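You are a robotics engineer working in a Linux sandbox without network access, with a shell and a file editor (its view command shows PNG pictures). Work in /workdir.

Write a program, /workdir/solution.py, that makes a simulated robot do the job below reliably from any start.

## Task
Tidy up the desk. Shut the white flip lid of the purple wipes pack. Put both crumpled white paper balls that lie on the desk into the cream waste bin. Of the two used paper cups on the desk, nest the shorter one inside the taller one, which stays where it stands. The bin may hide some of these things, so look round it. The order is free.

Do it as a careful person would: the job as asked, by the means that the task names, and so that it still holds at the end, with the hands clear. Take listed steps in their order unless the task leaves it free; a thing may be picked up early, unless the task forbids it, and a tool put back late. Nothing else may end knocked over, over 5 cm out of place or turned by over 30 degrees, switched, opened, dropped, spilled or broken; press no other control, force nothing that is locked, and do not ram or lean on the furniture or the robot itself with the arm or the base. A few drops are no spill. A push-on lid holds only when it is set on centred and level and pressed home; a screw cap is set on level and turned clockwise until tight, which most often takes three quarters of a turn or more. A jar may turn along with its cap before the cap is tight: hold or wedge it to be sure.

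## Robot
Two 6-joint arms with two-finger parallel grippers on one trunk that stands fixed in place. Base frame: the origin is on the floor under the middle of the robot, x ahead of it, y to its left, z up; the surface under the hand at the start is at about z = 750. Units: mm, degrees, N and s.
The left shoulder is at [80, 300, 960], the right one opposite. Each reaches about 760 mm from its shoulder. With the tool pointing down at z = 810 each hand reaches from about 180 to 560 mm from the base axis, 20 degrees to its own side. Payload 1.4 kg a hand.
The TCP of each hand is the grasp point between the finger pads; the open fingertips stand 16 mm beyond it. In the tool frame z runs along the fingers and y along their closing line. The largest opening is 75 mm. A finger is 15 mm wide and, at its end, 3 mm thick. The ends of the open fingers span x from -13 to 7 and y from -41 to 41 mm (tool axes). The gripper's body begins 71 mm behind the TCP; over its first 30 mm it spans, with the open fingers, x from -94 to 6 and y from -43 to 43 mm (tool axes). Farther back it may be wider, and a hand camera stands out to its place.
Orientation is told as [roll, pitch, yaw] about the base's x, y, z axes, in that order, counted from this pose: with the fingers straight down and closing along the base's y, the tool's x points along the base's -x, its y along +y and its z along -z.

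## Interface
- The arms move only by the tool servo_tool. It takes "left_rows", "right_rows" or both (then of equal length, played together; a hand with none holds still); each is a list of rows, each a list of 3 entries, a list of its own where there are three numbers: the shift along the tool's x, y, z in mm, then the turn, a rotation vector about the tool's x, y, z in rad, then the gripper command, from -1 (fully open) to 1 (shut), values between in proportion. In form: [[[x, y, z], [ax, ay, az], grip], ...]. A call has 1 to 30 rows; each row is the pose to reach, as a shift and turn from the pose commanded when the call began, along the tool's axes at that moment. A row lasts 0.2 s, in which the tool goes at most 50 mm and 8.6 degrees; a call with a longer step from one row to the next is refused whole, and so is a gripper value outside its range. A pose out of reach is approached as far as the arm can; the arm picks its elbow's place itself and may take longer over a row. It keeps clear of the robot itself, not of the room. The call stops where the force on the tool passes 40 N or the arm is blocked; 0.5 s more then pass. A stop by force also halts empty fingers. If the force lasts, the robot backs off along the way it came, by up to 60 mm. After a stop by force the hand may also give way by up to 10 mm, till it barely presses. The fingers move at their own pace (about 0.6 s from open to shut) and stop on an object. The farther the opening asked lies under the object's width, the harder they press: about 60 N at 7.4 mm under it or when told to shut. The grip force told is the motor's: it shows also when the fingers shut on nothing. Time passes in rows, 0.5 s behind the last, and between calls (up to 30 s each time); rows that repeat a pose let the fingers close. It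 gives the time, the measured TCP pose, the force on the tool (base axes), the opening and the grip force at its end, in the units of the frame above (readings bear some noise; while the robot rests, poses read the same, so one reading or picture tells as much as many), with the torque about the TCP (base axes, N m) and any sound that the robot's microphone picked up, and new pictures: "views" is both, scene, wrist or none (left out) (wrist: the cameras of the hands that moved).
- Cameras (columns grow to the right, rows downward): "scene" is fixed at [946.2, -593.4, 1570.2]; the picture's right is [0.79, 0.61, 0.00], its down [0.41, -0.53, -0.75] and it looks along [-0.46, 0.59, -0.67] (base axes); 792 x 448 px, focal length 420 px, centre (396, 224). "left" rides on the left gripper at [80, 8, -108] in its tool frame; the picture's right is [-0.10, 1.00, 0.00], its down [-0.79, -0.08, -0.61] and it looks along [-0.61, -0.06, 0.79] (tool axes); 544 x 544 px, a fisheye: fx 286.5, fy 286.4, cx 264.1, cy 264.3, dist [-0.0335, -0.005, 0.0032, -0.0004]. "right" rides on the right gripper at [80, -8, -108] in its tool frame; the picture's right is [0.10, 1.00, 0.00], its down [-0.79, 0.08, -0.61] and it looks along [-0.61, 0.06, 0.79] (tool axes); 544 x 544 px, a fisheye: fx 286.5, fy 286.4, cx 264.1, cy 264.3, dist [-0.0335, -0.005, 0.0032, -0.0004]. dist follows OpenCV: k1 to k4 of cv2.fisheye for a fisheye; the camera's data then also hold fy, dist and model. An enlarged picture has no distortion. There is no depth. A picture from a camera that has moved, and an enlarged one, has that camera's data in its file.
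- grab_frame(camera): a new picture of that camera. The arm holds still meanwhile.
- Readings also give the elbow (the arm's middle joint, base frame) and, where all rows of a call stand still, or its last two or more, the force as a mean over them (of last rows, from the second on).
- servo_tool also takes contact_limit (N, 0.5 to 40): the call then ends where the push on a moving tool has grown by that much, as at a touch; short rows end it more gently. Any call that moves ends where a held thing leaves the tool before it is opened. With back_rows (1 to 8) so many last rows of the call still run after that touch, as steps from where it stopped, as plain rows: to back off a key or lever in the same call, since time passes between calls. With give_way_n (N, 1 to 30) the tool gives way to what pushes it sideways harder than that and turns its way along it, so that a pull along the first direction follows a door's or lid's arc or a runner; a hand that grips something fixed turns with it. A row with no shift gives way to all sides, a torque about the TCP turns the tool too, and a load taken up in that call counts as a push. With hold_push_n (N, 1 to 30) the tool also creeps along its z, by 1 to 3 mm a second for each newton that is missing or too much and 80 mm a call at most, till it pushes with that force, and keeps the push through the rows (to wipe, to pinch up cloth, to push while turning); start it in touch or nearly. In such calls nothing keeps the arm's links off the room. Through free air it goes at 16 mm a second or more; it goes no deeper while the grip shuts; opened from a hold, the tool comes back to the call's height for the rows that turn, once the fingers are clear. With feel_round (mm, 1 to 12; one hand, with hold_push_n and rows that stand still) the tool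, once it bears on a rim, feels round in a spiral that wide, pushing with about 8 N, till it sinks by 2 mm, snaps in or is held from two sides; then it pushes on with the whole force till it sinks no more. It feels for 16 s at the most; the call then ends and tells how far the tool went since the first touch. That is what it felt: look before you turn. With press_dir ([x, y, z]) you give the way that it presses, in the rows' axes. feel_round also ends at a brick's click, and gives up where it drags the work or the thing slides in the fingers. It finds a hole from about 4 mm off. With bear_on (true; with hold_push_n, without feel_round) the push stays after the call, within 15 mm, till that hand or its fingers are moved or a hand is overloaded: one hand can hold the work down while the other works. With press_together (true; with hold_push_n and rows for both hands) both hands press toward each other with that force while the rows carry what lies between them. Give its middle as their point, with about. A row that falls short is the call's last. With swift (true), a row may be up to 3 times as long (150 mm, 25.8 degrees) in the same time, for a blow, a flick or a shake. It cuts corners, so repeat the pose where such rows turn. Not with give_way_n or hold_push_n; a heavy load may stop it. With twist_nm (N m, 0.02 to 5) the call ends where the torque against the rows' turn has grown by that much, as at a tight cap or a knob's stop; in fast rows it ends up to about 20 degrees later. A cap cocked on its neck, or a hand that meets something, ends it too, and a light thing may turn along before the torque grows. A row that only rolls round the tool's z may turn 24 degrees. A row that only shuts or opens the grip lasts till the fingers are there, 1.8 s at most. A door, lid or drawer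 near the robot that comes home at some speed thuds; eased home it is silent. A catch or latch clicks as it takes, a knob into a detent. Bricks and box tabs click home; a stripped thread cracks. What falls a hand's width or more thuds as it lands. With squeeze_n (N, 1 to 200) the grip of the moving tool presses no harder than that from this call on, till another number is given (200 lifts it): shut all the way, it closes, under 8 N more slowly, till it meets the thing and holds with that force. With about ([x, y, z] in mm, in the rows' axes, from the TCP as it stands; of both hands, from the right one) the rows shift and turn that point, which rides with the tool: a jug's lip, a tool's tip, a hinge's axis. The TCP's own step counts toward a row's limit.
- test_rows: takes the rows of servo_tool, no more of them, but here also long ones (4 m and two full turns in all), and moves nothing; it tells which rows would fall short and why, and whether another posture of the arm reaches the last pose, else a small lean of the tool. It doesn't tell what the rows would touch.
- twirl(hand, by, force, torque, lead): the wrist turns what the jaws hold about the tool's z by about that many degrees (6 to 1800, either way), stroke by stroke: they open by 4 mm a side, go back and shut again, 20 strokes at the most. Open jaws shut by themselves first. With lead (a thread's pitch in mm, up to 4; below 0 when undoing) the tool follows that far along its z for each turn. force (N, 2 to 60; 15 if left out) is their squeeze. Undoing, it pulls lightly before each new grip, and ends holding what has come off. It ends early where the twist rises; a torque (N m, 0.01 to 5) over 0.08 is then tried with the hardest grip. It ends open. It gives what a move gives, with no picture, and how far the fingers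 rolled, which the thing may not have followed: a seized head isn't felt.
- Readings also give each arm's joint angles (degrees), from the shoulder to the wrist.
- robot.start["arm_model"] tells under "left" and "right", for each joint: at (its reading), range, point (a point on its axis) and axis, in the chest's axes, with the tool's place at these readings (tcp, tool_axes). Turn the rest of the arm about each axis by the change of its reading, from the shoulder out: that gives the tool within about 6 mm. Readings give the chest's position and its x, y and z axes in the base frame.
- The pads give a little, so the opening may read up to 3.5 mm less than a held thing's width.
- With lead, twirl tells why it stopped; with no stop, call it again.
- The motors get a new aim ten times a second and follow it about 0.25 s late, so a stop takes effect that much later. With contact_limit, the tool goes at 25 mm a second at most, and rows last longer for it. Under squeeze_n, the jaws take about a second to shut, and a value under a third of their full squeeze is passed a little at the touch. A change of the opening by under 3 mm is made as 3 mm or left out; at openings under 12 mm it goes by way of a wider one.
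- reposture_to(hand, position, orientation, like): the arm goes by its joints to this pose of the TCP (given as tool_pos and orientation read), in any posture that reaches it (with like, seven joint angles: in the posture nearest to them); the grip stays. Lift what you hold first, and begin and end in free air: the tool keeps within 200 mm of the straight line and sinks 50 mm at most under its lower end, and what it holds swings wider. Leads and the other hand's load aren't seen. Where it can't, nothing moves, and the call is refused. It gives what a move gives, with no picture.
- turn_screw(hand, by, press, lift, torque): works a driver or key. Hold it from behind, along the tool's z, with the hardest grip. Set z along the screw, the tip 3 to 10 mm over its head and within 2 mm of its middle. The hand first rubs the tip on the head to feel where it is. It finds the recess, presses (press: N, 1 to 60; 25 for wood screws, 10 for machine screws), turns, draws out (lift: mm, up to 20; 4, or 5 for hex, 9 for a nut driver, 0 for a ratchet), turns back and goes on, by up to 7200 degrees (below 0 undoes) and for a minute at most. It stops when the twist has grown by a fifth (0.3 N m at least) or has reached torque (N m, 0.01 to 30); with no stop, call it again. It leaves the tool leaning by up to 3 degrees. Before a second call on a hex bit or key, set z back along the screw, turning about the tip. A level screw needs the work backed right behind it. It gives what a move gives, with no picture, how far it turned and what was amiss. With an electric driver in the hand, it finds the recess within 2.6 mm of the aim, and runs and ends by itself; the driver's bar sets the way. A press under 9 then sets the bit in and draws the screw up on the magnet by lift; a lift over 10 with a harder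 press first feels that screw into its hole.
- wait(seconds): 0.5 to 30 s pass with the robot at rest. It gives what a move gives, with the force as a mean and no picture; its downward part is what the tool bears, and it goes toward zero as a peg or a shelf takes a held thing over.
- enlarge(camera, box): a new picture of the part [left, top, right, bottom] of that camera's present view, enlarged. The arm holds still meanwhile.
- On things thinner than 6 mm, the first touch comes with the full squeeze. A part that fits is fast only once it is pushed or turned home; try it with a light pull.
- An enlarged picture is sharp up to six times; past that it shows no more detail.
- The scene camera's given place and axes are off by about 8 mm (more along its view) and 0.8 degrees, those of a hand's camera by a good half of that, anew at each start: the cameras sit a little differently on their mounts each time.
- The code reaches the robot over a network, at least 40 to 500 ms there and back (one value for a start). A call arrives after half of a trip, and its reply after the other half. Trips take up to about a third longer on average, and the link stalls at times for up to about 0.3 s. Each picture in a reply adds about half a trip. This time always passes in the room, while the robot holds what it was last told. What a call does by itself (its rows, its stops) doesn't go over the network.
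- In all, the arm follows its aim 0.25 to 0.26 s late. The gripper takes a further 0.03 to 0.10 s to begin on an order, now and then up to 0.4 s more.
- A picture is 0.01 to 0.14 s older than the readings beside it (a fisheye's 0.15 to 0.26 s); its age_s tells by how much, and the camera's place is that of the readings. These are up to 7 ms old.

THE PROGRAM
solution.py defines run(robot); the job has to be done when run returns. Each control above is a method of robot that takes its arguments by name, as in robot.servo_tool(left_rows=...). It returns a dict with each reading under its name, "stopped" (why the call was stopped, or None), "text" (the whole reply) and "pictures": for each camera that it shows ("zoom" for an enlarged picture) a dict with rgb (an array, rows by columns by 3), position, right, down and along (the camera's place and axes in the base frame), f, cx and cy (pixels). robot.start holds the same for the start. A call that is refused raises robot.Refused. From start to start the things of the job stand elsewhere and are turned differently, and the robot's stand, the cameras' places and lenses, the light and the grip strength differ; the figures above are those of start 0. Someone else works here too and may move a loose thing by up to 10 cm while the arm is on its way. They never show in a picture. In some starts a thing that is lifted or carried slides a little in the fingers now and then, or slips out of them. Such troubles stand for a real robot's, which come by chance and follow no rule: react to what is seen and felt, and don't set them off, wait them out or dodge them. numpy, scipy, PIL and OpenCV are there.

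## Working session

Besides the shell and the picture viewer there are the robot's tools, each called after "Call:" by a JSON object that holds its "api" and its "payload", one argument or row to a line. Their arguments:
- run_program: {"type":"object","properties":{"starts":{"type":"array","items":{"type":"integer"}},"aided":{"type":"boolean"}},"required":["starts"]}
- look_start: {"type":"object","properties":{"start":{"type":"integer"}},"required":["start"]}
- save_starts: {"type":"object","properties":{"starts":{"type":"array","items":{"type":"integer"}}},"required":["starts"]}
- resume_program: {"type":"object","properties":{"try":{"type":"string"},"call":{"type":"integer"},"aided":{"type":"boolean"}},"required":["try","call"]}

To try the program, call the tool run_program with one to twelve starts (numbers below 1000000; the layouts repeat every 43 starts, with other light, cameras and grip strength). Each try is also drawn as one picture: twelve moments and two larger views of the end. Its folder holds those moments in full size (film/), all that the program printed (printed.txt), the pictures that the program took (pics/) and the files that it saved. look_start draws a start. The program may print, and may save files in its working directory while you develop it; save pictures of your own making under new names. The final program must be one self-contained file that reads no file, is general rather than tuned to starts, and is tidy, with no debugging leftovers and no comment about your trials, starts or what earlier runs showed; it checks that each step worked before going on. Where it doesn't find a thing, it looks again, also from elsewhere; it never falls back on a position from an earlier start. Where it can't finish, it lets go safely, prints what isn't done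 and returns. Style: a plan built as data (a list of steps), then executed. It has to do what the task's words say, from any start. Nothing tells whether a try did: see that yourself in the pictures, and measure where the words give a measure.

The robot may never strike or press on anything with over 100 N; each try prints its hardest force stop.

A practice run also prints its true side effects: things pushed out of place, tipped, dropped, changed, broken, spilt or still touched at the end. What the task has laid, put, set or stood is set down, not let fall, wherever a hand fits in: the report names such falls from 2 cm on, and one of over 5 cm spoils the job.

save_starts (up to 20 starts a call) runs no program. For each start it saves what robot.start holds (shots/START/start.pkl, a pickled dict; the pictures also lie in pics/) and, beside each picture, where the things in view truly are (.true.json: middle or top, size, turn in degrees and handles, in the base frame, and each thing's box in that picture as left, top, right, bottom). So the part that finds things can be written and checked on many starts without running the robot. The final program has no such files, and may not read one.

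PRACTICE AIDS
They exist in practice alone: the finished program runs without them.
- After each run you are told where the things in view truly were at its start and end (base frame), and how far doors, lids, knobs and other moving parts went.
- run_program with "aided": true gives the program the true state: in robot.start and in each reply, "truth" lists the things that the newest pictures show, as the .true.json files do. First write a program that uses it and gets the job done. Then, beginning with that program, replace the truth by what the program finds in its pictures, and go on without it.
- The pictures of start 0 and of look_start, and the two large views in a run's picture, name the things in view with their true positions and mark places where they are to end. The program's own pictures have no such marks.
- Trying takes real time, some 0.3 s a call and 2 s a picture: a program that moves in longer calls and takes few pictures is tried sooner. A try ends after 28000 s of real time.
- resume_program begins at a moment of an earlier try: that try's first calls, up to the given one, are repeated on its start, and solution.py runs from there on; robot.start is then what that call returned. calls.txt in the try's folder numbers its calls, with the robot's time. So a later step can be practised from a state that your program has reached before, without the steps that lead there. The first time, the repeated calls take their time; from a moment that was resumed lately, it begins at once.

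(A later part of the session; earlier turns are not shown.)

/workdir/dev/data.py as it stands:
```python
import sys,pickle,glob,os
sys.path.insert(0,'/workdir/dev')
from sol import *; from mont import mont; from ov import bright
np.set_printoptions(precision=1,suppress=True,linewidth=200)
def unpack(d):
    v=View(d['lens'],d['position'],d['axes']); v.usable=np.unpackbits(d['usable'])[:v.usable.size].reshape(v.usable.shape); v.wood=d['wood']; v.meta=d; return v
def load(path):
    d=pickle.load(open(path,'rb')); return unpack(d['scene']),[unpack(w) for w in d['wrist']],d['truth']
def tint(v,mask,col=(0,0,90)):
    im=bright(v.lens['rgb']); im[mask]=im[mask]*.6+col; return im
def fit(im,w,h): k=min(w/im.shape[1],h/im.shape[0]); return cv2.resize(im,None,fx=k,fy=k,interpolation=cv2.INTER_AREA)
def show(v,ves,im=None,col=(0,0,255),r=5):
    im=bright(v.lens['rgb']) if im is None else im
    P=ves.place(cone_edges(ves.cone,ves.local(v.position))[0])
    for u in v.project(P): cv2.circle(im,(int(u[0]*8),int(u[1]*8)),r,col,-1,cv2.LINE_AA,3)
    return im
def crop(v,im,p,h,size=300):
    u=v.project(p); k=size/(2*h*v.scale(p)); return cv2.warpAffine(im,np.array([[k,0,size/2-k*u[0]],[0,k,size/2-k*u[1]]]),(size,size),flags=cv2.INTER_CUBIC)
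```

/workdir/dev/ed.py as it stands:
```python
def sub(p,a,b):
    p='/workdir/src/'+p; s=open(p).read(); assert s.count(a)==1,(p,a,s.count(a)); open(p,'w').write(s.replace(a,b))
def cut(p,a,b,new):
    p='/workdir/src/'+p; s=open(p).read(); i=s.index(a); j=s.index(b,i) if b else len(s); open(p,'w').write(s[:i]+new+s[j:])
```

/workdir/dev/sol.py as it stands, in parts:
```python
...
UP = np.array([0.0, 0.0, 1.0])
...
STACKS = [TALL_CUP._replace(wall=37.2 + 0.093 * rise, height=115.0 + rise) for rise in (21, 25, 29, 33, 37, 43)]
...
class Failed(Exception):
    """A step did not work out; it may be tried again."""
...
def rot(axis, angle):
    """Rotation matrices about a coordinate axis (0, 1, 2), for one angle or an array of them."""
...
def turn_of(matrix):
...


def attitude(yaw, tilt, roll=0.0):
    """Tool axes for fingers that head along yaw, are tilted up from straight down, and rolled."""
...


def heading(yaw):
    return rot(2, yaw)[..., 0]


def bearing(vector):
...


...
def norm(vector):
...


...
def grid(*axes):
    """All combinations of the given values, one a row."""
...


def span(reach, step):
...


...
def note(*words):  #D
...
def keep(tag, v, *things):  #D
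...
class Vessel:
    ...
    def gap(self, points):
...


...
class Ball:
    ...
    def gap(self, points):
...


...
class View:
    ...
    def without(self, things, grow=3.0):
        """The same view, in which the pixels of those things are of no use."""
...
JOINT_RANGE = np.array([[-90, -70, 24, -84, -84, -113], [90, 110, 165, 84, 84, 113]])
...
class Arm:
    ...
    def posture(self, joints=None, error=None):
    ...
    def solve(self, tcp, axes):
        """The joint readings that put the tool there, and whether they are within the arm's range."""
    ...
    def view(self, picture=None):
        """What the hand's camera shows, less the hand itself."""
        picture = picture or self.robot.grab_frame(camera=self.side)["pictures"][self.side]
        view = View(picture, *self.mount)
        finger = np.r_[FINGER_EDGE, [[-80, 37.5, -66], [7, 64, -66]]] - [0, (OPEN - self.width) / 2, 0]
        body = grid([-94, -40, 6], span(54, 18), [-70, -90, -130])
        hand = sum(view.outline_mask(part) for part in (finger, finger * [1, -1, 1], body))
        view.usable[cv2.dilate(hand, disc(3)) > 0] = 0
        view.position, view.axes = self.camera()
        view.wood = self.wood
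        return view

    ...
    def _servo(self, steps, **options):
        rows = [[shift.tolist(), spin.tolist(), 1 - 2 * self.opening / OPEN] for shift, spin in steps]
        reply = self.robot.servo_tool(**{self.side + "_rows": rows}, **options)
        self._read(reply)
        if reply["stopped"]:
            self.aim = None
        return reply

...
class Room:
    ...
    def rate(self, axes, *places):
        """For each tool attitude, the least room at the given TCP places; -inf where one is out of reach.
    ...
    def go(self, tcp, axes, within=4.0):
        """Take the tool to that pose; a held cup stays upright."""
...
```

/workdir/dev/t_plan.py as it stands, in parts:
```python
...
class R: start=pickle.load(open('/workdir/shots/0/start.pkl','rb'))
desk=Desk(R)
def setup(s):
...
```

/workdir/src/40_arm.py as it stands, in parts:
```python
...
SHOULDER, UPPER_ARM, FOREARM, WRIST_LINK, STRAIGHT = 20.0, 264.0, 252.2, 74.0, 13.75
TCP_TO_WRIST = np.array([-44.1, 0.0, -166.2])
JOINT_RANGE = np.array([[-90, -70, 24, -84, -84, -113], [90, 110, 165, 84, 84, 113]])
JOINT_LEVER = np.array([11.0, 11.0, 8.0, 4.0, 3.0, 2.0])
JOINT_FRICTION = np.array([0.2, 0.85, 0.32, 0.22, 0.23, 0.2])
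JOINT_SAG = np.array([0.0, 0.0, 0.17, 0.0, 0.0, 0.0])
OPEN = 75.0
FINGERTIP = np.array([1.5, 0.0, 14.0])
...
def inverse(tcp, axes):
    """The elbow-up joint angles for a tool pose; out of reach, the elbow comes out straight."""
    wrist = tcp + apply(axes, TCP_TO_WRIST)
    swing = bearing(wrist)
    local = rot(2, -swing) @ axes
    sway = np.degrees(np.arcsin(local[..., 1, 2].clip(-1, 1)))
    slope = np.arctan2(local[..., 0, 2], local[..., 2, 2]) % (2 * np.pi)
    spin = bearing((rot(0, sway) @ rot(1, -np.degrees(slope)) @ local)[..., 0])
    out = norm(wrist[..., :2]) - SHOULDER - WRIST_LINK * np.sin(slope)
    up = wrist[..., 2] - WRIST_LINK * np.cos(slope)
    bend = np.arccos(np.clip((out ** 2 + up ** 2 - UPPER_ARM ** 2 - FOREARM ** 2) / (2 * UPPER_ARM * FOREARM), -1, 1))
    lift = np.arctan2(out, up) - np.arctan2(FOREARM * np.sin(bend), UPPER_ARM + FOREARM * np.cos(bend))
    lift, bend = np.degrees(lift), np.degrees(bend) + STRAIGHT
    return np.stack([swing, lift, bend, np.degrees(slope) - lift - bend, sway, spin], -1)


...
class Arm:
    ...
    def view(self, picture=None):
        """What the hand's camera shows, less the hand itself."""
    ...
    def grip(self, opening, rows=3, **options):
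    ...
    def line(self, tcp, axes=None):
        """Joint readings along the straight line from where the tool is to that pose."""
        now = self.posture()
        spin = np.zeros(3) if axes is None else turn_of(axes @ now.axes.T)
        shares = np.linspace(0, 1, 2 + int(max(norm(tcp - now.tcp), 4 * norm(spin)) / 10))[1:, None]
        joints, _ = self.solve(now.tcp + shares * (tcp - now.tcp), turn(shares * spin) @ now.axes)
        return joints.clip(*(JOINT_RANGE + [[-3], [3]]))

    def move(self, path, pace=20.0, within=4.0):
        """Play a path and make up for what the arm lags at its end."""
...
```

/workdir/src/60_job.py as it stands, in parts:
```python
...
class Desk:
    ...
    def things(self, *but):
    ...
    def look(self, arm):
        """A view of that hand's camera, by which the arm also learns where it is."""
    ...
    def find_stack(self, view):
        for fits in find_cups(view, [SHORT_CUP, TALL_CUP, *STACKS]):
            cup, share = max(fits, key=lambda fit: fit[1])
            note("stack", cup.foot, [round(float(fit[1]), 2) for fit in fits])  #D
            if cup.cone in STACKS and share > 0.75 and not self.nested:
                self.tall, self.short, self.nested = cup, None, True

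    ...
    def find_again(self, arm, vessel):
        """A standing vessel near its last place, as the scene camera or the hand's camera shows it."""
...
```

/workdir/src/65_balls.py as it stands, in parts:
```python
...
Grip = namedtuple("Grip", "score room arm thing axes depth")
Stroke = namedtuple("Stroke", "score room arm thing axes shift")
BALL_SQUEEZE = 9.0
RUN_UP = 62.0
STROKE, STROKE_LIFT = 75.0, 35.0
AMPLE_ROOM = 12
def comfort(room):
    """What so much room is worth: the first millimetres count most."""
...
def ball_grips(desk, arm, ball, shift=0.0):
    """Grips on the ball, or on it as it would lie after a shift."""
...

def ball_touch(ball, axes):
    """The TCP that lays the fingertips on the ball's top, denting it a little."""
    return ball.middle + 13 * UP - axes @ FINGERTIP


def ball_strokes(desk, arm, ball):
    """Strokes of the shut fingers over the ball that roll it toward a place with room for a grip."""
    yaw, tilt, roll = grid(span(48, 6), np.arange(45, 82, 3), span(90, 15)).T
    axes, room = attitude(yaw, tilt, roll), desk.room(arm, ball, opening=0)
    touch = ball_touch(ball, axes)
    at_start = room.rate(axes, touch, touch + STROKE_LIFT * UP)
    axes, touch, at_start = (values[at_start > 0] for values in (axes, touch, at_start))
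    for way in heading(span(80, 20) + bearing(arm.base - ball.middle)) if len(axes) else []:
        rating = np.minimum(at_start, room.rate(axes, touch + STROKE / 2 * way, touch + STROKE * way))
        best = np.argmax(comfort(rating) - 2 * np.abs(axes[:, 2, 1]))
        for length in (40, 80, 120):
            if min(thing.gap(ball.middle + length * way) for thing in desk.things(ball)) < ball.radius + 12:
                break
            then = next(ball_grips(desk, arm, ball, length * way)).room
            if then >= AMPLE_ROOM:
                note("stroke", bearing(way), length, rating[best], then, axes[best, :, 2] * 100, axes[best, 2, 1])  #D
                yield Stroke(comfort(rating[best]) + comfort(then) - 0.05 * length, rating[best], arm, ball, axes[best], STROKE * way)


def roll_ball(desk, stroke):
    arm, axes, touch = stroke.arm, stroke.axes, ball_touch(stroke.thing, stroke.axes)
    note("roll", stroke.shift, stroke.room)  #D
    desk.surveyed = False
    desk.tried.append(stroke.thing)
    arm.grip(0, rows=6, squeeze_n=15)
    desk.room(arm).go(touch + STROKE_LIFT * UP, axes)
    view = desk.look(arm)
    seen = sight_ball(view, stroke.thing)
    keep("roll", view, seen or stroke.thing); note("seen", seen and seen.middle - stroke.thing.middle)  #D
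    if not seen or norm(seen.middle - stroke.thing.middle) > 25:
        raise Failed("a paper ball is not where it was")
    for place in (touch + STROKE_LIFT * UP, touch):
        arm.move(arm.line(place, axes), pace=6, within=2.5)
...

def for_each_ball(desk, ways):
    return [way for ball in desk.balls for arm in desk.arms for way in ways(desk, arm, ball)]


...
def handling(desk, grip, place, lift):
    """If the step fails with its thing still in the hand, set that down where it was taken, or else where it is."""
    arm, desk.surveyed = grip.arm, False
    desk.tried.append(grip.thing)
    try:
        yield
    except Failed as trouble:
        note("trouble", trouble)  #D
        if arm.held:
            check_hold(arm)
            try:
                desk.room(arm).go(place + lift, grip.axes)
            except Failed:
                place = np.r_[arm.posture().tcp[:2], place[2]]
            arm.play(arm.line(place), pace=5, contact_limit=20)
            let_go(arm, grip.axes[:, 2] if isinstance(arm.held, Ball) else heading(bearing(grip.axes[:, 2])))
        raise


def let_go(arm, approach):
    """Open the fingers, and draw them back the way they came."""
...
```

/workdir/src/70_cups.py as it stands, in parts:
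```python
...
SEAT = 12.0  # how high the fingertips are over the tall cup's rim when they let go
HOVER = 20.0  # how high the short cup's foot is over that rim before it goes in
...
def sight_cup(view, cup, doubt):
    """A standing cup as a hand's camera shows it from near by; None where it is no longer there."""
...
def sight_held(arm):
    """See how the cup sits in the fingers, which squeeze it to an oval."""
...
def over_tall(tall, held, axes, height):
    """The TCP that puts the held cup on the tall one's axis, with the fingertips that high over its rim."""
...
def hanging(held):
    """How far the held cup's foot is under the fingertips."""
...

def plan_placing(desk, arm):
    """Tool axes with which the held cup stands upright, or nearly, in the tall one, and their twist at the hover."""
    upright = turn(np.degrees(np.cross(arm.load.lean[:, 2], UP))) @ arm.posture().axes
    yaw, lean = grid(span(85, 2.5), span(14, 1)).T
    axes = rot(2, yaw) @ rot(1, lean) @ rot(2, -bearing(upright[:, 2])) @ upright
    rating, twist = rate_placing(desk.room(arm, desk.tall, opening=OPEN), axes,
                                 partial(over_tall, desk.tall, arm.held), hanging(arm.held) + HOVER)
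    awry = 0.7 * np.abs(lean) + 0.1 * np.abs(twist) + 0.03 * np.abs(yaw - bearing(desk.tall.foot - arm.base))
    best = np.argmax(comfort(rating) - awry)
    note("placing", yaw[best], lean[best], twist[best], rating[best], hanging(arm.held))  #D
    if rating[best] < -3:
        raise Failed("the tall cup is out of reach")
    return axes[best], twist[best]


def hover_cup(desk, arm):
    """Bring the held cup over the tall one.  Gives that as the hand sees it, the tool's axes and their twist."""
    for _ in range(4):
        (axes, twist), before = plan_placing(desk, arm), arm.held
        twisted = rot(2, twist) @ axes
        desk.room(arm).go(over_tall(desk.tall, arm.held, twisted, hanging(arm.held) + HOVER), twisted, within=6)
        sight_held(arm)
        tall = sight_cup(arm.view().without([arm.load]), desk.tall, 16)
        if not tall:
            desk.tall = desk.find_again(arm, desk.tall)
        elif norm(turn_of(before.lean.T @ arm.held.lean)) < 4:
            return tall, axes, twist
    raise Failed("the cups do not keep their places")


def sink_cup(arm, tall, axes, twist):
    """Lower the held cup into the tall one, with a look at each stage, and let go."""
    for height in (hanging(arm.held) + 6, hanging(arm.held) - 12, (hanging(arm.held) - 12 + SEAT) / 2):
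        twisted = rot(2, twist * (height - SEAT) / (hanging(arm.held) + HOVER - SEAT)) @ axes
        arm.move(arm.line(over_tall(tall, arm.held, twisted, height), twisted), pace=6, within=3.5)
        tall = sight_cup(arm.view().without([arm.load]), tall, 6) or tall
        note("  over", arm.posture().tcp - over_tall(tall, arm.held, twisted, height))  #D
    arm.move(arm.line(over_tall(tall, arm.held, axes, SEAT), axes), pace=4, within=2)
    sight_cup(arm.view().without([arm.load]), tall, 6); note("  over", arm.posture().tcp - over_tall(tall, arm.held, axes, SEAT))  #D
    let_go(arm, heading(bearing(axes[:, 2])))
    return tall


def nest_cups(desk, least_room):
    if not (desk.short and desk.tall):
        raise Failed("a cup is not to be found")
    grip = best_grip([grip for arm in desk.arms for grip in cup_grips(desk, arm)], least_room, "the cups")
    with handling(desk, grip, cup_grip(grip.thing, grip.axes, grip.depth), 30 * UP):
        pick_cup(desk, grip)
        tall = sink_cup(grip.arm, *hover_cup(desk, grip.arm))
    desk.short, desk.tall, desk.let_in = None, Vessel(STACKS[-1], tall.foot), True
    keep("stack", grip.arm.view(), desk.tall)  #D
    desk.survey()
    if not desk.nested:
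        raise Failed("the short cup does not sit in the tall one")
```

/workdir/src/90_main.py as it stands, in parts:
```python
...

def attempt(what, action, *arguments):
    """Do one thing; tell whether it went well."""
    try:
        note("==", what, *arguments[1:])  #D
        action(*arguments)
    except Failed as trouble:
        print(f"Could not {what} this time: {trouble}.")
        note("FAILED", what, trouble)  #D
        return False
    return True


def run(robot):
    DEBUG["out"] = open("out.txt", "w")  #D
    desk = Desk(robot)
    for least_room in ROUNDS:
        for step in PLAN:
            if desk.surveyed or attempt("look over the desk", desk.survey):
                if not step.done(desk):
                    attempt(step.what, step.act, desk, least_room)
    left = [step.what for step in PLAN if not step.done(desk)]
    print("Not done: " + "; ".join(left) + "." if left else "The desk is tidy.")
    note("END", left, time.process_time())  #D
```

View /workdir/runs/021_start8/film.png

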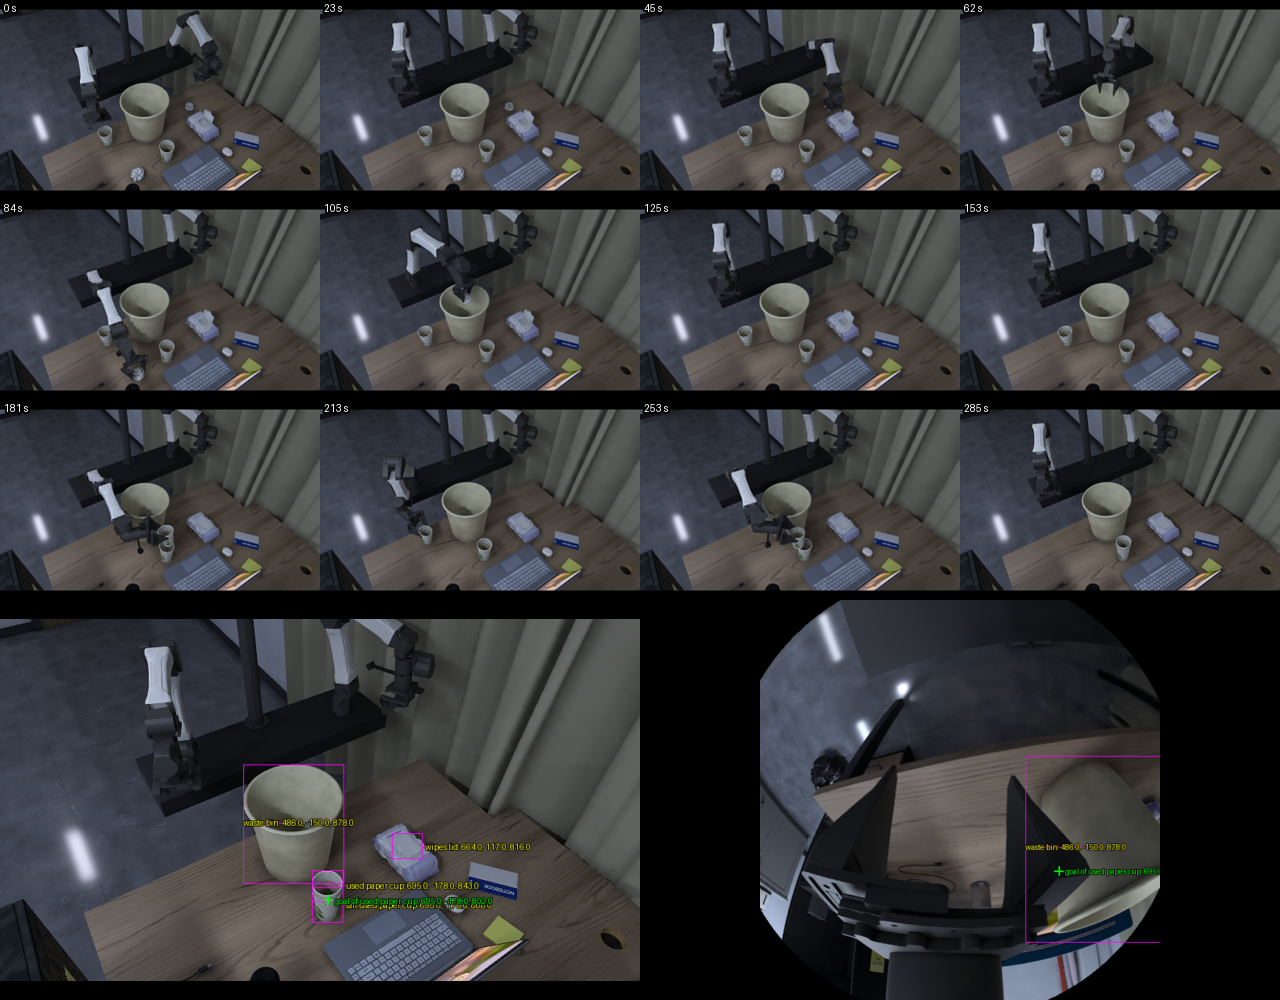

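```bash
cd /workdir/dev; cat > t26.py <<'E'
from t_plan import *
L,Rr=desk.arms; setup(8)
print([ (j['range']) for j in R.start['arm_model']['right']['joints']] if 'joints' in R.start['arm_model']['right'] else R.start['arm_model']['right'])
axes=attitude(70,74)
for x in (700,710,715,720,725,730,740):
    p=np.array([x,-178,750+115+38.]); j,w=Rr.solve(p,axes); jc=j.clip(*(JOINT_RANGE+[[-3],[3]]))
    print(x,w,j,Rr.posture(jc).tcp-p)
E
python3 t26.py
```

```text
{'at': [-0.29, 26.81, 0.0, 93.24, 59.61, 89.55, -0.23], 'range': [[-148.0, 173.0], [-88.0, 118.0], [0.0, 0.0], [2.0, 175.0], [-88.0, 88.0], [2.0, 178.0], [-118.0, 118.0]], 'point': [[60.0, -300.0, -40.9], [80.0, -300.1, 0.0], [80.0, -300.1, 0.0], [199.1, -300.7, 235.6], [441.2, -301.9, 164.9], [481.1, -302.1, 91.1], [441.8, -301.6, 55.6]], 'axis': [[0.0, 0.0, 1.0], [0.005, 1.0, 0.0], [0.0, 0.0, 0.0], [0.005, 1.0, 0.0], [0.005, 1.0, 0.0], [-1.0, 0.005, -0.0059], [0.006, 0.0078, -1.0]], 'slides': [False, False, False, False, False, False, False], 'tcp': [398.6, -300.6, -75.7], 'tool_axes': [[-1.0, 0.0009, -0.006], [0.0009, 1.0, 0.0078], [0.006, 0.0078, -1.0]]}
700 False [ -1.6  81.1  13.8  37.5  65.8 -39.7] [-20.5   0.6 -44.2]
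710 False [ -1.6  81.2  13.8  37.3  65.8 -39.7] [-30.3   0.8 -45.7]
715 False [ -1.6  81.3  13.8  37.2  65.8 -39.6] [-35.2   1.  -46.5]
720 False [ -1.6  81.4  13.8  37.1  65.8 -39.6] [-40.1   1.1 -47.2]
725 False [ -1.6  81.5  13.8  37.   65.8 -39.6] [-45.    1.2 -47.9]
730 False [ -1.6  81.6  13.8  36.9  65.8 -39.6] [-49.9   1.4 -48.6]
740 False [ -1.5  81.7  13.8  36.7  65.7 -39.5] [-59.8   1.6 -49.9]
```

```bash
cd /workdir/dev; python3 - <<'E'
from ed import *
sub('40_arm.py','''JOINT_RANGE = np.array([[-90, -70, 24, -84, -84, -113], [90, 110, 165, 84, 84, 113]])
''','''JOINT_RANGE = np.array([[-90, -70, 24, -84, -84, -113], [90, 110, 165, 84, 84, 113]])
JOINT_STOPS = np.array([[-95, -75, 16, -87, -87, -116], [95, 115, 170, 87, 87, 116]])
''')
sub('40_arm.py','out of reach, the elbow comes out straight."""','out of reach, the arm is all but stretched toward it."""')
sub('40_arm.py','(2 * UPPER_ARM * FOREARM), -1, 1))','(2 * UPPER_ARM * FOREARM), -1, 0.995))')
sub('40_arm.py','joints.clip(*(JOINT_RANGE + [[-3], [3]]))','joints.clip(*JOINT_STOPS)')

cut('70_cups.py','def hover_cup','def nest_cups','''def hover_cup(desk, arm):
    """Bring the held cup over the tall one.  Gives that as the hand sees it, and the tool's axes."""
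    for _ in range(4):
        axes, before = plan_hover(desk, arm), arm.held
        desk.room(arm).go(over_tall(desk.tall, arm.held, axes, hanging(arm.held) + HOVER), axes, within=6)
        sight_held(arm)
        tall = sight_cup(arm.view().without([arm.load]), desk.tall, 16)
        if not tall:
            desk.tall = desk.find_again(arm, desk.tall)
        elif norm(turn_of(before.lean.T @ arm.held.lean)) < 4:
            return tall, axes
    raise Failed("the cups do not keep their places")


def sink_cup(desk, arm, tall, axes):
    """Lower the held cup into the tall one, with a look before each stage, and let go."""
    room, twists, foot = desk.room(arm, desk.tall, opening=OPEN), span(10, 1), hanging(arm.held)
    for height, within in ((foot + 6, 3.5), (foot - 12, 3.5), ((foot - 12 + SEAT) / 2, 3.5), (SEAT, 2)):
        twisted = rot(2, twists) @ axes
        rating = room.rate(twisted, over_tall(tall, arm.held, twisted, height))
        axes = twisted[np.argmax(comfort(rating) - 0.3 * np.abs(twists))]
        arm.move(arm.line(over_tall(tall, arm.held, axes, height), axes), pace=5, within=within)
        tall = sight_cup(arm.view().without([arm.load]), tall, 6) or tall
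        note("  over", arm.posture().tcp - over_tall(tall, arm.held, axes, height), bearing(axes[:, 2]), rating.max())  #D
    let_go(arm, heading(bearing(axes[:, 2])))
    return tall


''')
sub('70_cups.py','tall = sink_cup(grip.arm, *hover_cup(desk, grip.arm))','tall = sink_cup(desk, grip.arm, *hover_cup(desk, grip.arm))')
sub('70_cups.py','''def plan_placing(desk, arm):
    """Tool axes with which the held cup stands upright, or nearly, in the tall one, and their twist at the hover."""''','''def plan_hover(desk, arm):
    """Tool axes with which the held cup hangs upright, or nearly, over the tall one and can go down into it."""''')
sub('70_cups.py','    return axes[best], twist[best]\n','    return rot(2, twist[best]) @ axes[best]\n')

cut('65_balls.py','def ball_touch','def for_each_ball','''def ball_touch(ball, axes):
    """The TCP that lays the fingertips on the ball's top, denting it a little."""
    return ball.middle + 13 * UP - axes @ FINGERTIP


def ball_strokes(desk, arm, ball):
    """Strokes of the shut fingers over the ball that roll it toward a place with room for a grip."""
    yaw, tilt, roll = grid(span(48, 3), np.arange(45, 85, 3), span(90, 15)).T
    room = desk.room(arm, ball, opening=0)
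    for way in heading(span(80, 20) + bearing(arm.base - ball.middle)):
        for length in (40, 80, 120):
            if min(thing.gap(ball.middle + length * way) for thing in desk.things(ball)) < ball.radius + 12:
                break
            then = next(ball_grips(desk, arm, ball, length * way)).room
            for late in (0, 9) if then >= AMPLE_ROOM else ():
                axes = attitude(yaw, tilt, roll)
                start, end = ball_touch(ball, axes) + late * way, ball_touch(ball, axes) + STROKE * way
                rating = room.rate(axes, start, start + STROKE_LIFT * UP, (start + end) / 2, end)
                best = np.argmax(comfort(rating) - 2 * np.abs(axes[:, 2, 1]))
                note("stroke", bearing(way), length, late, rating[best], then, yaw[best], tilt[best], roll[best])  #D
                score = comfort(rating[best]) + comfort(then) - 0.05 * length - 0.2 * late
                yield Stroke(score, rating[best], arm, ball, axes[best], start[best], end[best])


def roll_ball(desk, stroke):
    arm, axes, desk.surveyed = stroke.arm, stroke.axes, False
    note("roll", stroke.end - stroke.start, stroke.room)  #D
    desk.tried.append(stroke.thing)
    arm.grip(0, rows=6, squeeze_n=15)
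    desk.room(arm).go(stroke.start + STROKE_LIFT * UP, axes)
    desk.look(arm)
    for place, within in ((stroke.start + STROKE_LIFT * UP, 2.5), (stroke.start, 2.5), (stroke.end, 8), (stroke.end + 45 * UP, 8)):
        arm.move(arm.line(place, axes), pace=6, within=within)
        keep("roll", arm.view(), stroke.thing) if place is stroke.start else 0  #D


''')
sub('65_balls.py','"score room arm thing axes shift"','"score room arm thing axes start end"')
sub('65_balls.py','STROKE, STROKE_LIFT = 75.0, 35.0','STROKE, STROKE_LIFT = 70.0, 32.0')
sub('60_job.py','''            if cup.cone in STACKS and share > 0.75 and not self.nested:''','''            if cup.cone in STACKS and share > max(0.6, fits[1][1] + 0.1) and not self.nested:''')
sub('90_main.py','''def attempt(what, action, *arguments):''','''def attempt(robot, what, action, *arguments):''')
sub('90_main.py','except Failed as trouble','except (Failed, robot.Refused) as trouble')
sub('90_main.py','attempt("look','attempt(robot, "look')
sub('90_main.py','attempt(step.what','attempt(robot, step.what')
E
bash build.sh; cat > t27.py <<'E'
from t_plan import *
L,Rr=desk.arms; sol.note=lambda *w: print(*[round(float(x),1) if isinstance(x,(float,np.floating)) else x for x in w]) if w[0]=='stroke' else 0
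for s in map(int,sys.argv[1:]):
    setup(s); ball=desk.balls[0]; desk.short=None; desk.tall=Vessel(STACKS[3],desk.tall.foot); t=time.time()
    print(s); st=list(ball_strokes(desk,Rr,ball)); b=max(st,key=lambda g:g.score); print('best',b.room,b.end-b.start,time.time()-t)
E
python3 t27.py 9 1
```

```text
9
stroke -119.8 80 0 14.9 12.2 27.0 81.0 75.0
stroke -119.8 80 9 19.7 12.2 27.0 78.0 75.0
stroke -119.8 120 0 14.9 27.2 27.0 81.0 75.0
stroke -119.8 120 9 19.7 27.2 27.0 78.0 75.0
best 14.918285752349874 [-34.8 -60.7   0. ] 0.6950149536132812
1
stroke -144.2 80 0 25.3 13.1 33.0 66.0 60.0
stroke -144.2 80 9 25.8 13.1 36.0 63.0 45.0
stroke -144.2 120 0 25.3 23.8 33.0 66.0 60.0
stroke -144.2 120 9 25.8 23.8 36.0 63.0 45.0
stroke -124.2 80 0 24.1 16.4 36.0 66.0 45.0
stroke -124.2 80 9 28.4 16.4 36.0 63.0 45.0
stroke -124.2 120 0 24.1 25.5 36.0 66.0 45.0
stroke -124.2 120 9 28.4 25.5 36.0 63.0 45.0
stroke -104.2 40 0 19.9 13.3 33.0 66.0 45.0
stroke -104.2 40 9 23.6 13.3 30.0 66.0 45.0
stroke -104.2 80 0 19.9 26.4 33.0 66.0 45.0
stroke -104.2 80 9 23.6 26.4 30.0 66.0 45.0
stroke -104.2 120 0 19.9 27.4 33.0 66.0 45.0
stroke -104.2 120 9 23.6 27.4 30.0 66.0 45.0
best 19.870757587664357 [-17.1 -67.9   0. ] 3.093101739883423
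```

Call:
{"api": "run_program", "payload": {
  "starts": [9,8,30,2],
  "aided": true
}}

```text
start 9: the program ran to its end; ended at 464 s after 246 calls; force stops 0; side effects: none; picture: runs/029_start9/film.png
truly, at the start (base frame, mm): wipes lid middle [710.0, 204.0, 845.0], turned to 100.0 degrees (shut 0.0, open 150.0); paper ball middle [772.0, -298.0, 773.0]; waste bin middle [503.0, -56.0, 878.0], turned 67.0 degrees; paper ball middle [537.0, 205.0, 768.0]; used paper cup middle [535.0, -347.0, 799.0], turned -23.0 degrees; tall used paper cup middle [687.0, -276.0, 808.0], turned 22.0 degrees; wet wipe middle [710.0, 170.0, 799.0], its own corners [[642.0, 132.0, 798.0], [643.0, 203.0, 802.0], [778.0, 203.0, 802.0], [777.0, 132.0, 798.0]], 36% lying open; wet wipes pack middle [710.0, 170.0, 781.0], turned -90.0 degrees
truly, at the end (base frame, mm): wipes lid middle [710.0, 169.0, 816.0], turned to -0.0 degrees (shut 0.0, open 150.0); paper ball middle [783.0, -280.0, 773.0]; waste bin middle [503.0, -56.0, 878.0], turned 67.0 degrees; used paper cup middle [687.0, -276.0, 847.0], turned -20.0 degrees; tall used paper cup middle [687.0, -276.0, 808.0], turned 21.0 degrees
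truly, parts that move: wipes lid turns from 0 (shut) to 150 (open) degrees: 100 at the start, -0 to 100 on the way, -0 at the end; small notebook cover turns from 0 (shut) to 175 (open) degrees: -0 at the start, -0 to -0 on the way, -0 at the end; earbud case lid turns from 0 (shut) to 105 (open) degrees: -0 at the start, -0 to -0 on the way, -0 at the end; forward arrow key slides from 0 (shut) to 1 (open) mm: -0 at the start, -0 to -0 on the way, -0 at the end; ctrl key slides from 0 (shut) to 1 (open) mm: -0 at the start, -0 to -0 on the way, -0 at the end; fn key slides from 0 (shut) to 1 (open) mm: -0 at the start, -0 to -0 on the way, -0 at the end; click pad slides from 0 (shut) to 1 (open) mm: -0 at the start, -0 to -0 on the way, -0 at the end; lock key slides from 0 (shut) to 1 (open) mm: -0 at the start, -0 to -0 on the way, -0 at the end
Could not put the other paper ball into the bin this time: there is too little room at a paper ball.
Could not put the other paper ball into the bin this time: there is too little room at a paper ball.
Could not put the other paper ball into the bin this time: the right arm was held up: it lags behind.
Could not put the other paper ball into the bin this time: the right arm was held up: it lags behind.
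Could not put the other paper ball into the bin this time: the right arm was held up: it lags behind.
Could not put the other paper ball into the bin this time: there is too little room at a paper ball.
Not done: put the other paper ball into the bin.

start 8: the program ran to its end; ended at 154 s after 106 calls; force stops 0; side effects: none; picture: runs/029_start8/film.png
truly, at the start (base frame, mm): wipes lid middle [660.0, 154.0, 845.0], turned to 100.0 degrees (shut 0.0, open 150.0); paper ball middle [722.0, -348.0, 773.0]; waste bin middle [486.0, -162.0, 878.0], turned 51.0 degrees; paper ball middle [487.0, 155.0, 768.0]; used paper cup middle [445.0, -394.0, 799.0], turned -92.0 degrees; tall used paper cup middle [712.0, -169.0, 808.0], turned -94.0 degrees; wet wipe middle [660.0, 120.0, 799.0], its own corners [[592.0, 82.0, 798.0], [593.0, 153.0, 802.0], [728.0, 153.0, 802.0], [727.0, 82.0, 798.0]], 36% lying open; charging plug middle [665.0, -519.0, 754.0], turned 90.0 degrees; wet wipes pack middle [660.0, 120.0, 781.0], turned -90.0 degrees
truly, at the end (base frame, mm): wipes lid middle [663.0, 118.0, 816.0], turned to -0.0 degrees (shut 0.0, open 150.0); waste bin middle [486.0, -162.0, 878.0], turned 51.0 degrees; used paper cup middle [445.0, -394.0, 799.0], turned -92.0 degrees; tall used paper cup middle [712.0, -169.0, 808.0], turned -94.0 degrees
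truly, parts that move: wipes lid turns from 0 (shut) to 150 (open) degrees: 100 at the start, -0 to 100 on the way, -0 at the end; small notebook cover turns from 0 (shut) to 175 (open) degrees: -0 at the start, -0 to -0 on the way, -0 at the end; earbud case lid turns from 0 (shut) to 105 (open) degrees: -0 at the start, -0 to -0 on the way, -0 at the end; ctrl key slides from 0 (shut) to 1 (open) mm: -0 at the start, -0 to -0 on the way, -0 at the end; fn key slides from 0 (shut) to 1 (open) mm: -0 at the start, -0 to -0 on the way, -0 at the end; click pad slides from 0 (shut) to 1 (open) mm: -0 at the start, -0 to -0 on the way, -0 at the end; lock key slides from 0 (shut) to 1 (open) mm: -0 at the start, -0 to -0 on the way, -0 at the end; alt key slides from 0 (shut) to 1 (open) mm: -0 at the start, -0 to -0 on the way, -0 at the end
Could not nest the short cup in the tall one this time: there is too little room at the cups.
Could not nest the short cup in the tall one this time: there is too little room at the cups.
Could not nest the short cup in the tall one this time: there is too little room at the cups.
Could not nest the short cup in the tall one this time: there is too little room at the cups.
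Could not nest the short cup in the tall one this time: there is too little room at the cups.
Could not nest the short cup in the tall one this time: there is too little room at the cups.
Not done: nest the short cup in the tall one.

start 30: the program ran to its end; ended at 281 s after 181 calls; force stops 0; side effects: none; picture: runs/029_start30/film.png
truly, at the start (base frame, mm): wipes lid middle [710.0, 204.0, 845.0], turned to 100.0 degrees (shut 0.0, open 150.0); paper ball middle [772.0, -298.0, 773.0]; waste bin middle [503.0, -82.0, 878.0], turned 96.0 degrees; paper ball middle [537.0, 205.0, 768.0]; used paper cup middle [547.0, -411.0, 799.0], turned 98.0 degrees; tall used paper cup middle [710.0, -216.0, 808.0], turned -9.0 degrees; discarded note middle [476.0, -53.0, 754.0], its own corners [[529.0, -63.0, 754.0], [486.0, 0.0, 754.0], [423.0, -43.0, 754.0], [466.0, -105.0, 754.0]], 100% lying open; wet wipe middle [710.0, 170.0, 799.0], its own corners [[642.0, 132.0, 798.0], [643.0, 203.0, 802.0], [778.0, 203.0, 802.0], [777.0, 132.0, 798.0]], 36% lying open; wet wipes pack middle [710.0, 170.0, 781.0], turned -90.0 degrees; charging plug middle [715.0, -469.0, 754.0], turned 90.0 degrees
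truly, at the end (base frame, mm): wipes lid middle [710.0, 169.0, 816.0], turned to -0.0 degrees (shut 0.0, open 150.0); paper ball middle [535.0, -63.0, 777.0]; waste bin middle [503.0, -82.0, 878.0], turned 96.0 degrees; paper ball middle [438.0, -60.0, 777.0]; used paper cup middle [706.0, -219.0, 849.0], turned 126.0 degrees; tall used paper cup middle [706.0, -219.0, 808.0], turned -20.0 degrees
truly, parts that move: wipes lid turns from 0 (shut) to 150 (open) degrees: 100 at the start, -0 to 100 on the way, -0 at the end; small notebook cover turns from 0 (shut) to 175 (open) degrees: -0 at the start, -0 to -0 on the way, -0 at the end; earbud case lid turns from 0 (shut) to 105 (open) degrees: -0 at the start, -0 to -0 on the way, -0 at the end; forward arrow key slides from 0 (shut) to 1 (open) mm: -0 at the start, -0 to -0 on the way, -0 at the end; down arrow key slides from 0 (shut) to 1 (open) mm: -0 at the start, -0 to -0 on the way, -0 at the end; end key slides from 0 (shut) to 1 (open) mm: -0 at the start, -0 to -0 on the way, -0 at the end; ctrl key slides from 0 (shut) to 1 (open) mm: -0 at the start, -0 to -0 on the way, -0 at the end; fn key slides from 0 (shut) to 1 (open) mm: -0 at the start, -0 to -0 on the way, -0 at the end
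Could not put the other paper ball into the bin this time: there is too little room at a paper ball.
The desk is tidy.

start 2: the program ran to its end; ended at 208 s after 147 calls; force stops 0; side effects: none; picture: runs/029_start2/film.png
truly, at the start (base frame, mm): wipes lid middle [660.0, 204.0, 845.0], turned to 100.0 degrees (shut 0.0, open 150.0); paper ball middle [722.0, -298.0, 773.0]; waste bin middle [441.0, -36.0, 878.0], turned -97.0 degrees; paper ball middle [487.0, 205.0, 768.0]; used paper cup middle [460.0, -260.0, 799.0], turned -123.0 degrees; tall used paper cup middle [681.0, -212.0, 808.0], turned -33.0 degrees; wet wipe middle [660.0, 170.0, 799.0], its own corners [[592.0, 132.0, 798.0], [593.0, 203.0, 802.0], [728.0, 203.0, 802.0], [727.0, 132.0, 798.0]], 36% lying open; binned tissue middle [438.0, -20.0, 765.0], its own corners [[401.0, 19.0, 795.0], [353.0, -64.0, 760.0], [478.0, -44.0, 786.0], [511.0, 25.0, 754.0]], 71% lying open; wet wipes pack middle [660.0, 170.0, 781.0], turned -90.0 degrees; charging plug middle [665.0, -469.0, 754.0], turned 90.0 degrees
truly, at the end (base frame, mm): wipes lid middle [664.0, 168.0, 816.0], turned to -0.0 degrees (shut 0.0, open 150.0); paper ball middle [415.0, -54.0, 780.0]; waste bin middle [441.0, -36.0, 878.0], turned -97.0 degrees; used paper cup middle [681.0, -212.0, 847.0], turned -152.0 degrees; tall used paper cup middle [681.0, -212.0, 808.0], turned -34.0 degrees; binned tissue middle [441.0, -24.0, 762.0], its own corners [[401.0, 22.0, 795.0], [352.0, -64.0, 765.0], [497.0, -98.0, 791.0], [510.0, 26.0, 754.0]], 79% lying open
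truly, parts that move: wipes lid turns from 0 (shut) to 150 (open) degrees: 100 at the start, -0 to 100 on the way, -0 at the end; small notebook cover turns from 0 (shut) to 175 (open) degrees: -0 at the start, -0 to -0 on the way, -0 at the end; earbud case lid turns from 0 (shut) to 105 (open) degrees: -0 at the start, -0 to -0 on the way, -0 at the end; ctrl key slides from 0 (shut) to 1 (open) mm: -0 at the start, -0 to -0 on the way, -0 at the end; forward arrow key slides from 0 (shut) to 1 (open) mm: -0 at the start, -0 to -0 on the way, -0 at the end; down arrow key slides from 0 (shut) to 1 (open) mm: -0 at the start, -0 to -0 on the way, -0 at the end; up arrow key slides from 0 (shut) to 1 (open) mm: -0 at the start, -0 to -0 on the way, -0 at the end; second shift key slides from 0 (shut) to 1 (open) mm: -0 at the start, -0 to -0 on the way, -0 at the end
The desk is tidy.
```

```bash
cd /workdir; sed -n '/== nest the short cup in the tall one 12/,$p' runs/029_start9/out.txt | grep -v "^pack\|^ball grip\|^stack\|^cup\|over\|^nest plan" | cut -c1-210 | sed 's/(.Vessel., array([^)]*))//g; s/(.Pack., array([^)]*))//' | head -70; echo; grep "nest plan\|^survey" runs/029_start8/out.txt | tail -4 | cut -c1-250
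```

```text
== nest the short cup in the tall one 12
look right True [-2.7 -0.1  1.8]
[view 15 cup]
[view 16 cup]
[view 17 cup]
[view 18 cup]
off [-1.6 -0.3 -1.4]
[view 19 held]
held 0.87 [ 1.7 -0.8  0.4] [-0.7  1.6 -0. ] 0.94 61.2
placing 2.5 0.0 0 42.19 61.86
[view 20 held]
held 0.9 [-0.2  0.1  0.1] [-0.2 -1.8 -0. ] 0.92 61.2
[view 21 cup]
[view 22 cup]
[view 23 cup]
[view 24 cup]
[view 25 cup]
[view 26 stack]
[view 27 survey]
survey []    ('Ball', array([ 772.3, -301.6,  772.4]))
== put the other paper ball into the bin 12
stroke -120.12 120 0 5.54 20.78 15.0 81.0 90.0
stroke -120.12 120 9 12.13 20.78 15.0 78.0 90.0
roll [-30.6 -52.8   0. ] 12.13
look right True [-0.7  1.   3.3]
[view 28 roll]
[view 29 survey]
survey []    ('Ball', array([ 770. , -298.6,  772.4]))
stroke -119.88 120 0 2.2 20.59 15.0 81.0 90.0
stroke -119.88 120 9 9.84 20.59 18.0 75.0 90.0
FAILED put the other paper ball into the bin there is too little room at a paper ball
== put the other paper ball into the bin 8
stroke -119.88 120 0 2.2 20.59 15.0 81.0 90.0
stroke -119.88 120 9 9.84 20.59 18.0 75.0 90.0
roll [-30.4 -52.9   0. ] 9.84
look right True [-1.8  1.7  0.9]
[view 30 roll]
FAILED put the other paper ball into the bin the right arm was held up: it lags behind
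  anchor [ 0.1 -0.3  0.  -0.3  0.   0. ]
[view 31 survey]
survey []    ('Ball', array([ 769.1, -298.5,  772.4]))
== put the other paper ball into the bin 4
stroke -119.87 120 0 2.03 20.54 15.0 81.0 90.0
stroke -119.87 120 9 8.43 20.54 18.0 81.0 75.0
roll [-30.4 -52.9   0. ] 8.43
look right True [-0.5  0.3  0. ]
[view 32 roll]
FAILED put the other paper ball into the bin the right arm was held up: it lags behind
  anchor [-0.1  0.5 -0.4  0.   0.1  0. ]
[view 33 survey]
survey []    ('Ball', array([ 769.7, -298.9,  772.4]))
== put the other paper ball into the bin 1
stroke -119.91 120 0 2.52 20.51 15.0 81.0 90.0
stroke -119.91 120 9 8.85 20.51 15.0 81.0 90.0
roll [-30.4 -52.9   0. ] 8.85
look right True [0.3 0.  0.2]
[view 34 roll]
[view 35 survey]
survey []    ('Ball', array([ 774.8, -300. ,  772.4]))
stroke -119.99 120 0 0.16 20.53 12.0 81.0 90.0
stroke -119.99 120 9 7.2 20.53 12.0 81.0 90.0
roll [-30.5 -52.8   0. ] 7.2
look right True [0.2 1.3 0. ]
[view 36 roll]
[view 37 survey]
survey []    ('Ball', array([ 780. , -304.8,  772.4]))
stroke -140.38 120 0 0.82 17.61 9.0 81.0 90.0
stroke -140.38 120 9 8.97 17.61 12.0 81.0 90.0
roll [-47.  -38.9   0. ] 8.97
look right True [-0.   0.  -0.5]

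survey [] ('Vessel', array([ 488.8, -167.6,  877.5])) ('Vessel', array([ 448.3, -399. ,  799. ])) ('Vessel', array([ 714.6, -174.8,  807.5])) ('Pack', array([663.5, 112.5, 784. ])) ('Ball', array([492.4, 147.5, 769.1])) ('Ball', array([ 724.7, -354.9
survey [] ('Vessel', array([ 488.9, -167.6,  877.5])) ('Vessel', array([ 448.2, -399. ,  799. ])) ('Vessel', array([ 714.6, -174.8,  807.5])) ('Pack', array([664.5, 112.5, 784. ])) ('Ball', array([ 724.7, -354.9,  771.8]))
survey [] ('Vessel', array([ 488.5, -167.6,  877.5])) ('Vessel', array([ 448.3, -399. ,  799. ])) ('Vessel', array([ 714.6, -174.8,  807.5])) ('Pack', array([663.5, 112.5, 784. ]))
survey [] ('Vessel', array([ 488.9, -167.7,  877.5])) ('Vessel', array([ 448.2, -399. ,  799. ])) ('Vessel', array([ 714.6, -174.8,  807.5])) ('Pack', array([662. , 112.5, 784. ]))
```

```bash
cd /workdir/dev; S=400 python3 views.py ../runs/029_start9 28 30 34 36; cat > t28.py <<'E'
# errors of an arm as learnt in a run are not logged: show the planner's sensitivity instead
from t_plan import *
sol.note=lambda *w:None; L,Rr=desk.arms
setup(9); ball=desk.balls[0]; desk.short=None; desk.tall=Vessel(STACKS[3],desk.tall.foot)
for a in ((27,78,75),(15,78,90),(18,75,90)):
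    axes=attitude(*a); 
    for k in (9,40,70):
        p=ball_touch(ball,axes)+k*heading(-120); j,w=Rr.solve(p,axes); print(a,k,j,w)
E
python3 t28.py
```

```text
(27, 78, 75) 9 [-12.2  90.7  36.8 -22.3  38.2  65.4] True
(27, 78, 75) 40 [-15.2  86.9  44.9 -25.8  41.   64.3] True
(27, 78, 75) 70 [-18.1  84.5  50.  -27.8  43.8  63.2] True
(15, 78, 90) 9 [ -9.9  83.5  56.6 -36.9  24.3  84.5] True
(15, 78, 90) 40 [-12.9  81.1  62.1 -39.7  27.3  83.7] True
(15, 78, 90) 70 [-16.   79.3  66.2 -41.5  30.2  82.9] True
(18, 75, 90) 9 [-10.5  83.5  52.8 -29.4  27.4  82. ] True
(18, 75, 90) 40 [-13.5  80.8  58.6 -32.   30.3  81. ] True
(18, 75, 90) 70 [-16.5  78.9  62.8 -33.7  33.2  79.9] True
```

View /workdir/dev/a.png

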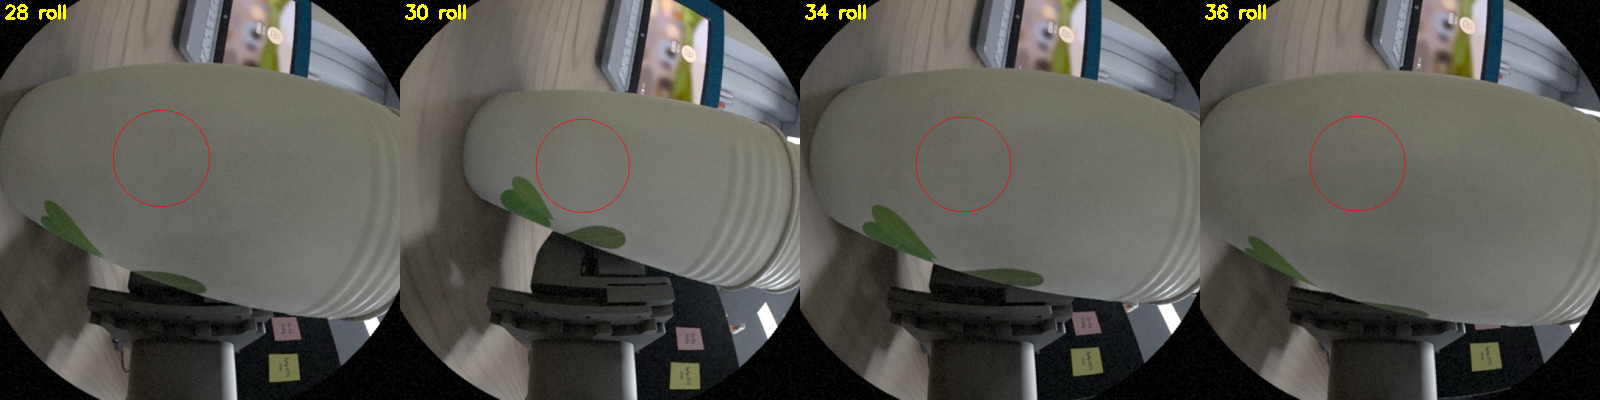

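```bash
cd /workdir; ls runs/029_start9/film; grep -n "" runs/029_start9/calls.txt | sed -n 118,165p | awk '{printf "%s ", $0} END {print ""}' | sed 's/[0-9]*://g; s/servo_tool/S/g; s/grab_frame/G/g; s/enlarge/E/g'
```

```text
00_0s.png
01_30s.png
02_49s.png
03_75s.png
04_103s.png
05_131s.png
06_159s.png
07_208s.png
08_257s.png
09_320s.png
10_382s.png
11_464s.png
118 214.9 s S 119 215.2 s G 120 216.9 s S 121 219.1 s S 122 220.9 s S 123 222.8 s S 124 223.1 s G 125 227.0 s S 126 229.6 s S 127 231.6 s S 128 238.4 s S 129 238.8 s E 130 239.2 s E 131 239.8 s E 132 240.2 s E 133 240.8 s E 134 241.2 s E 135 241.7 s E 136 242.2 s E 137 250.3 s S 138 257.1 s S 139 258.3 s S 140 259.5 s S 141 259.8 s G 142 261.5 s S 143 263.3 s S 144 264.5 s S 145 267.5 s S 146 269.3 s S 147 271.1 s S 148 271.4 s G 149 274.9 s S 150 276.7 s S 151 277.7 s reposture_to 152 284.5 s S 153 284.8 s E 154 285.3 s E 155 285.8 s E 156 286.2 s E 157 286.7 s E 158 287.2 s E 159 287.6 s E 160 288.1 s E 161 296.2 s S 162 303.1 s S 163 304.8 s S 164 305.1 s G 165 307.4 s S 
```

```bash
cd /workdir; cat > solution.py <<'E'
import cv2
def run(robot):
    r = robot.wait(seconds=0.5)
    print(r["right_tool_pos"], r["right_orientation"], r["right_force"], r["right_joint angles"])
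    p = robot.enlarge(camera="scene", box=[230, 200, 428, 380])["pictures"]["zoom"]
    cv2.imwrite("z.png", p["rgb"][..., ::-1])
E
```

```text
(no output)
```

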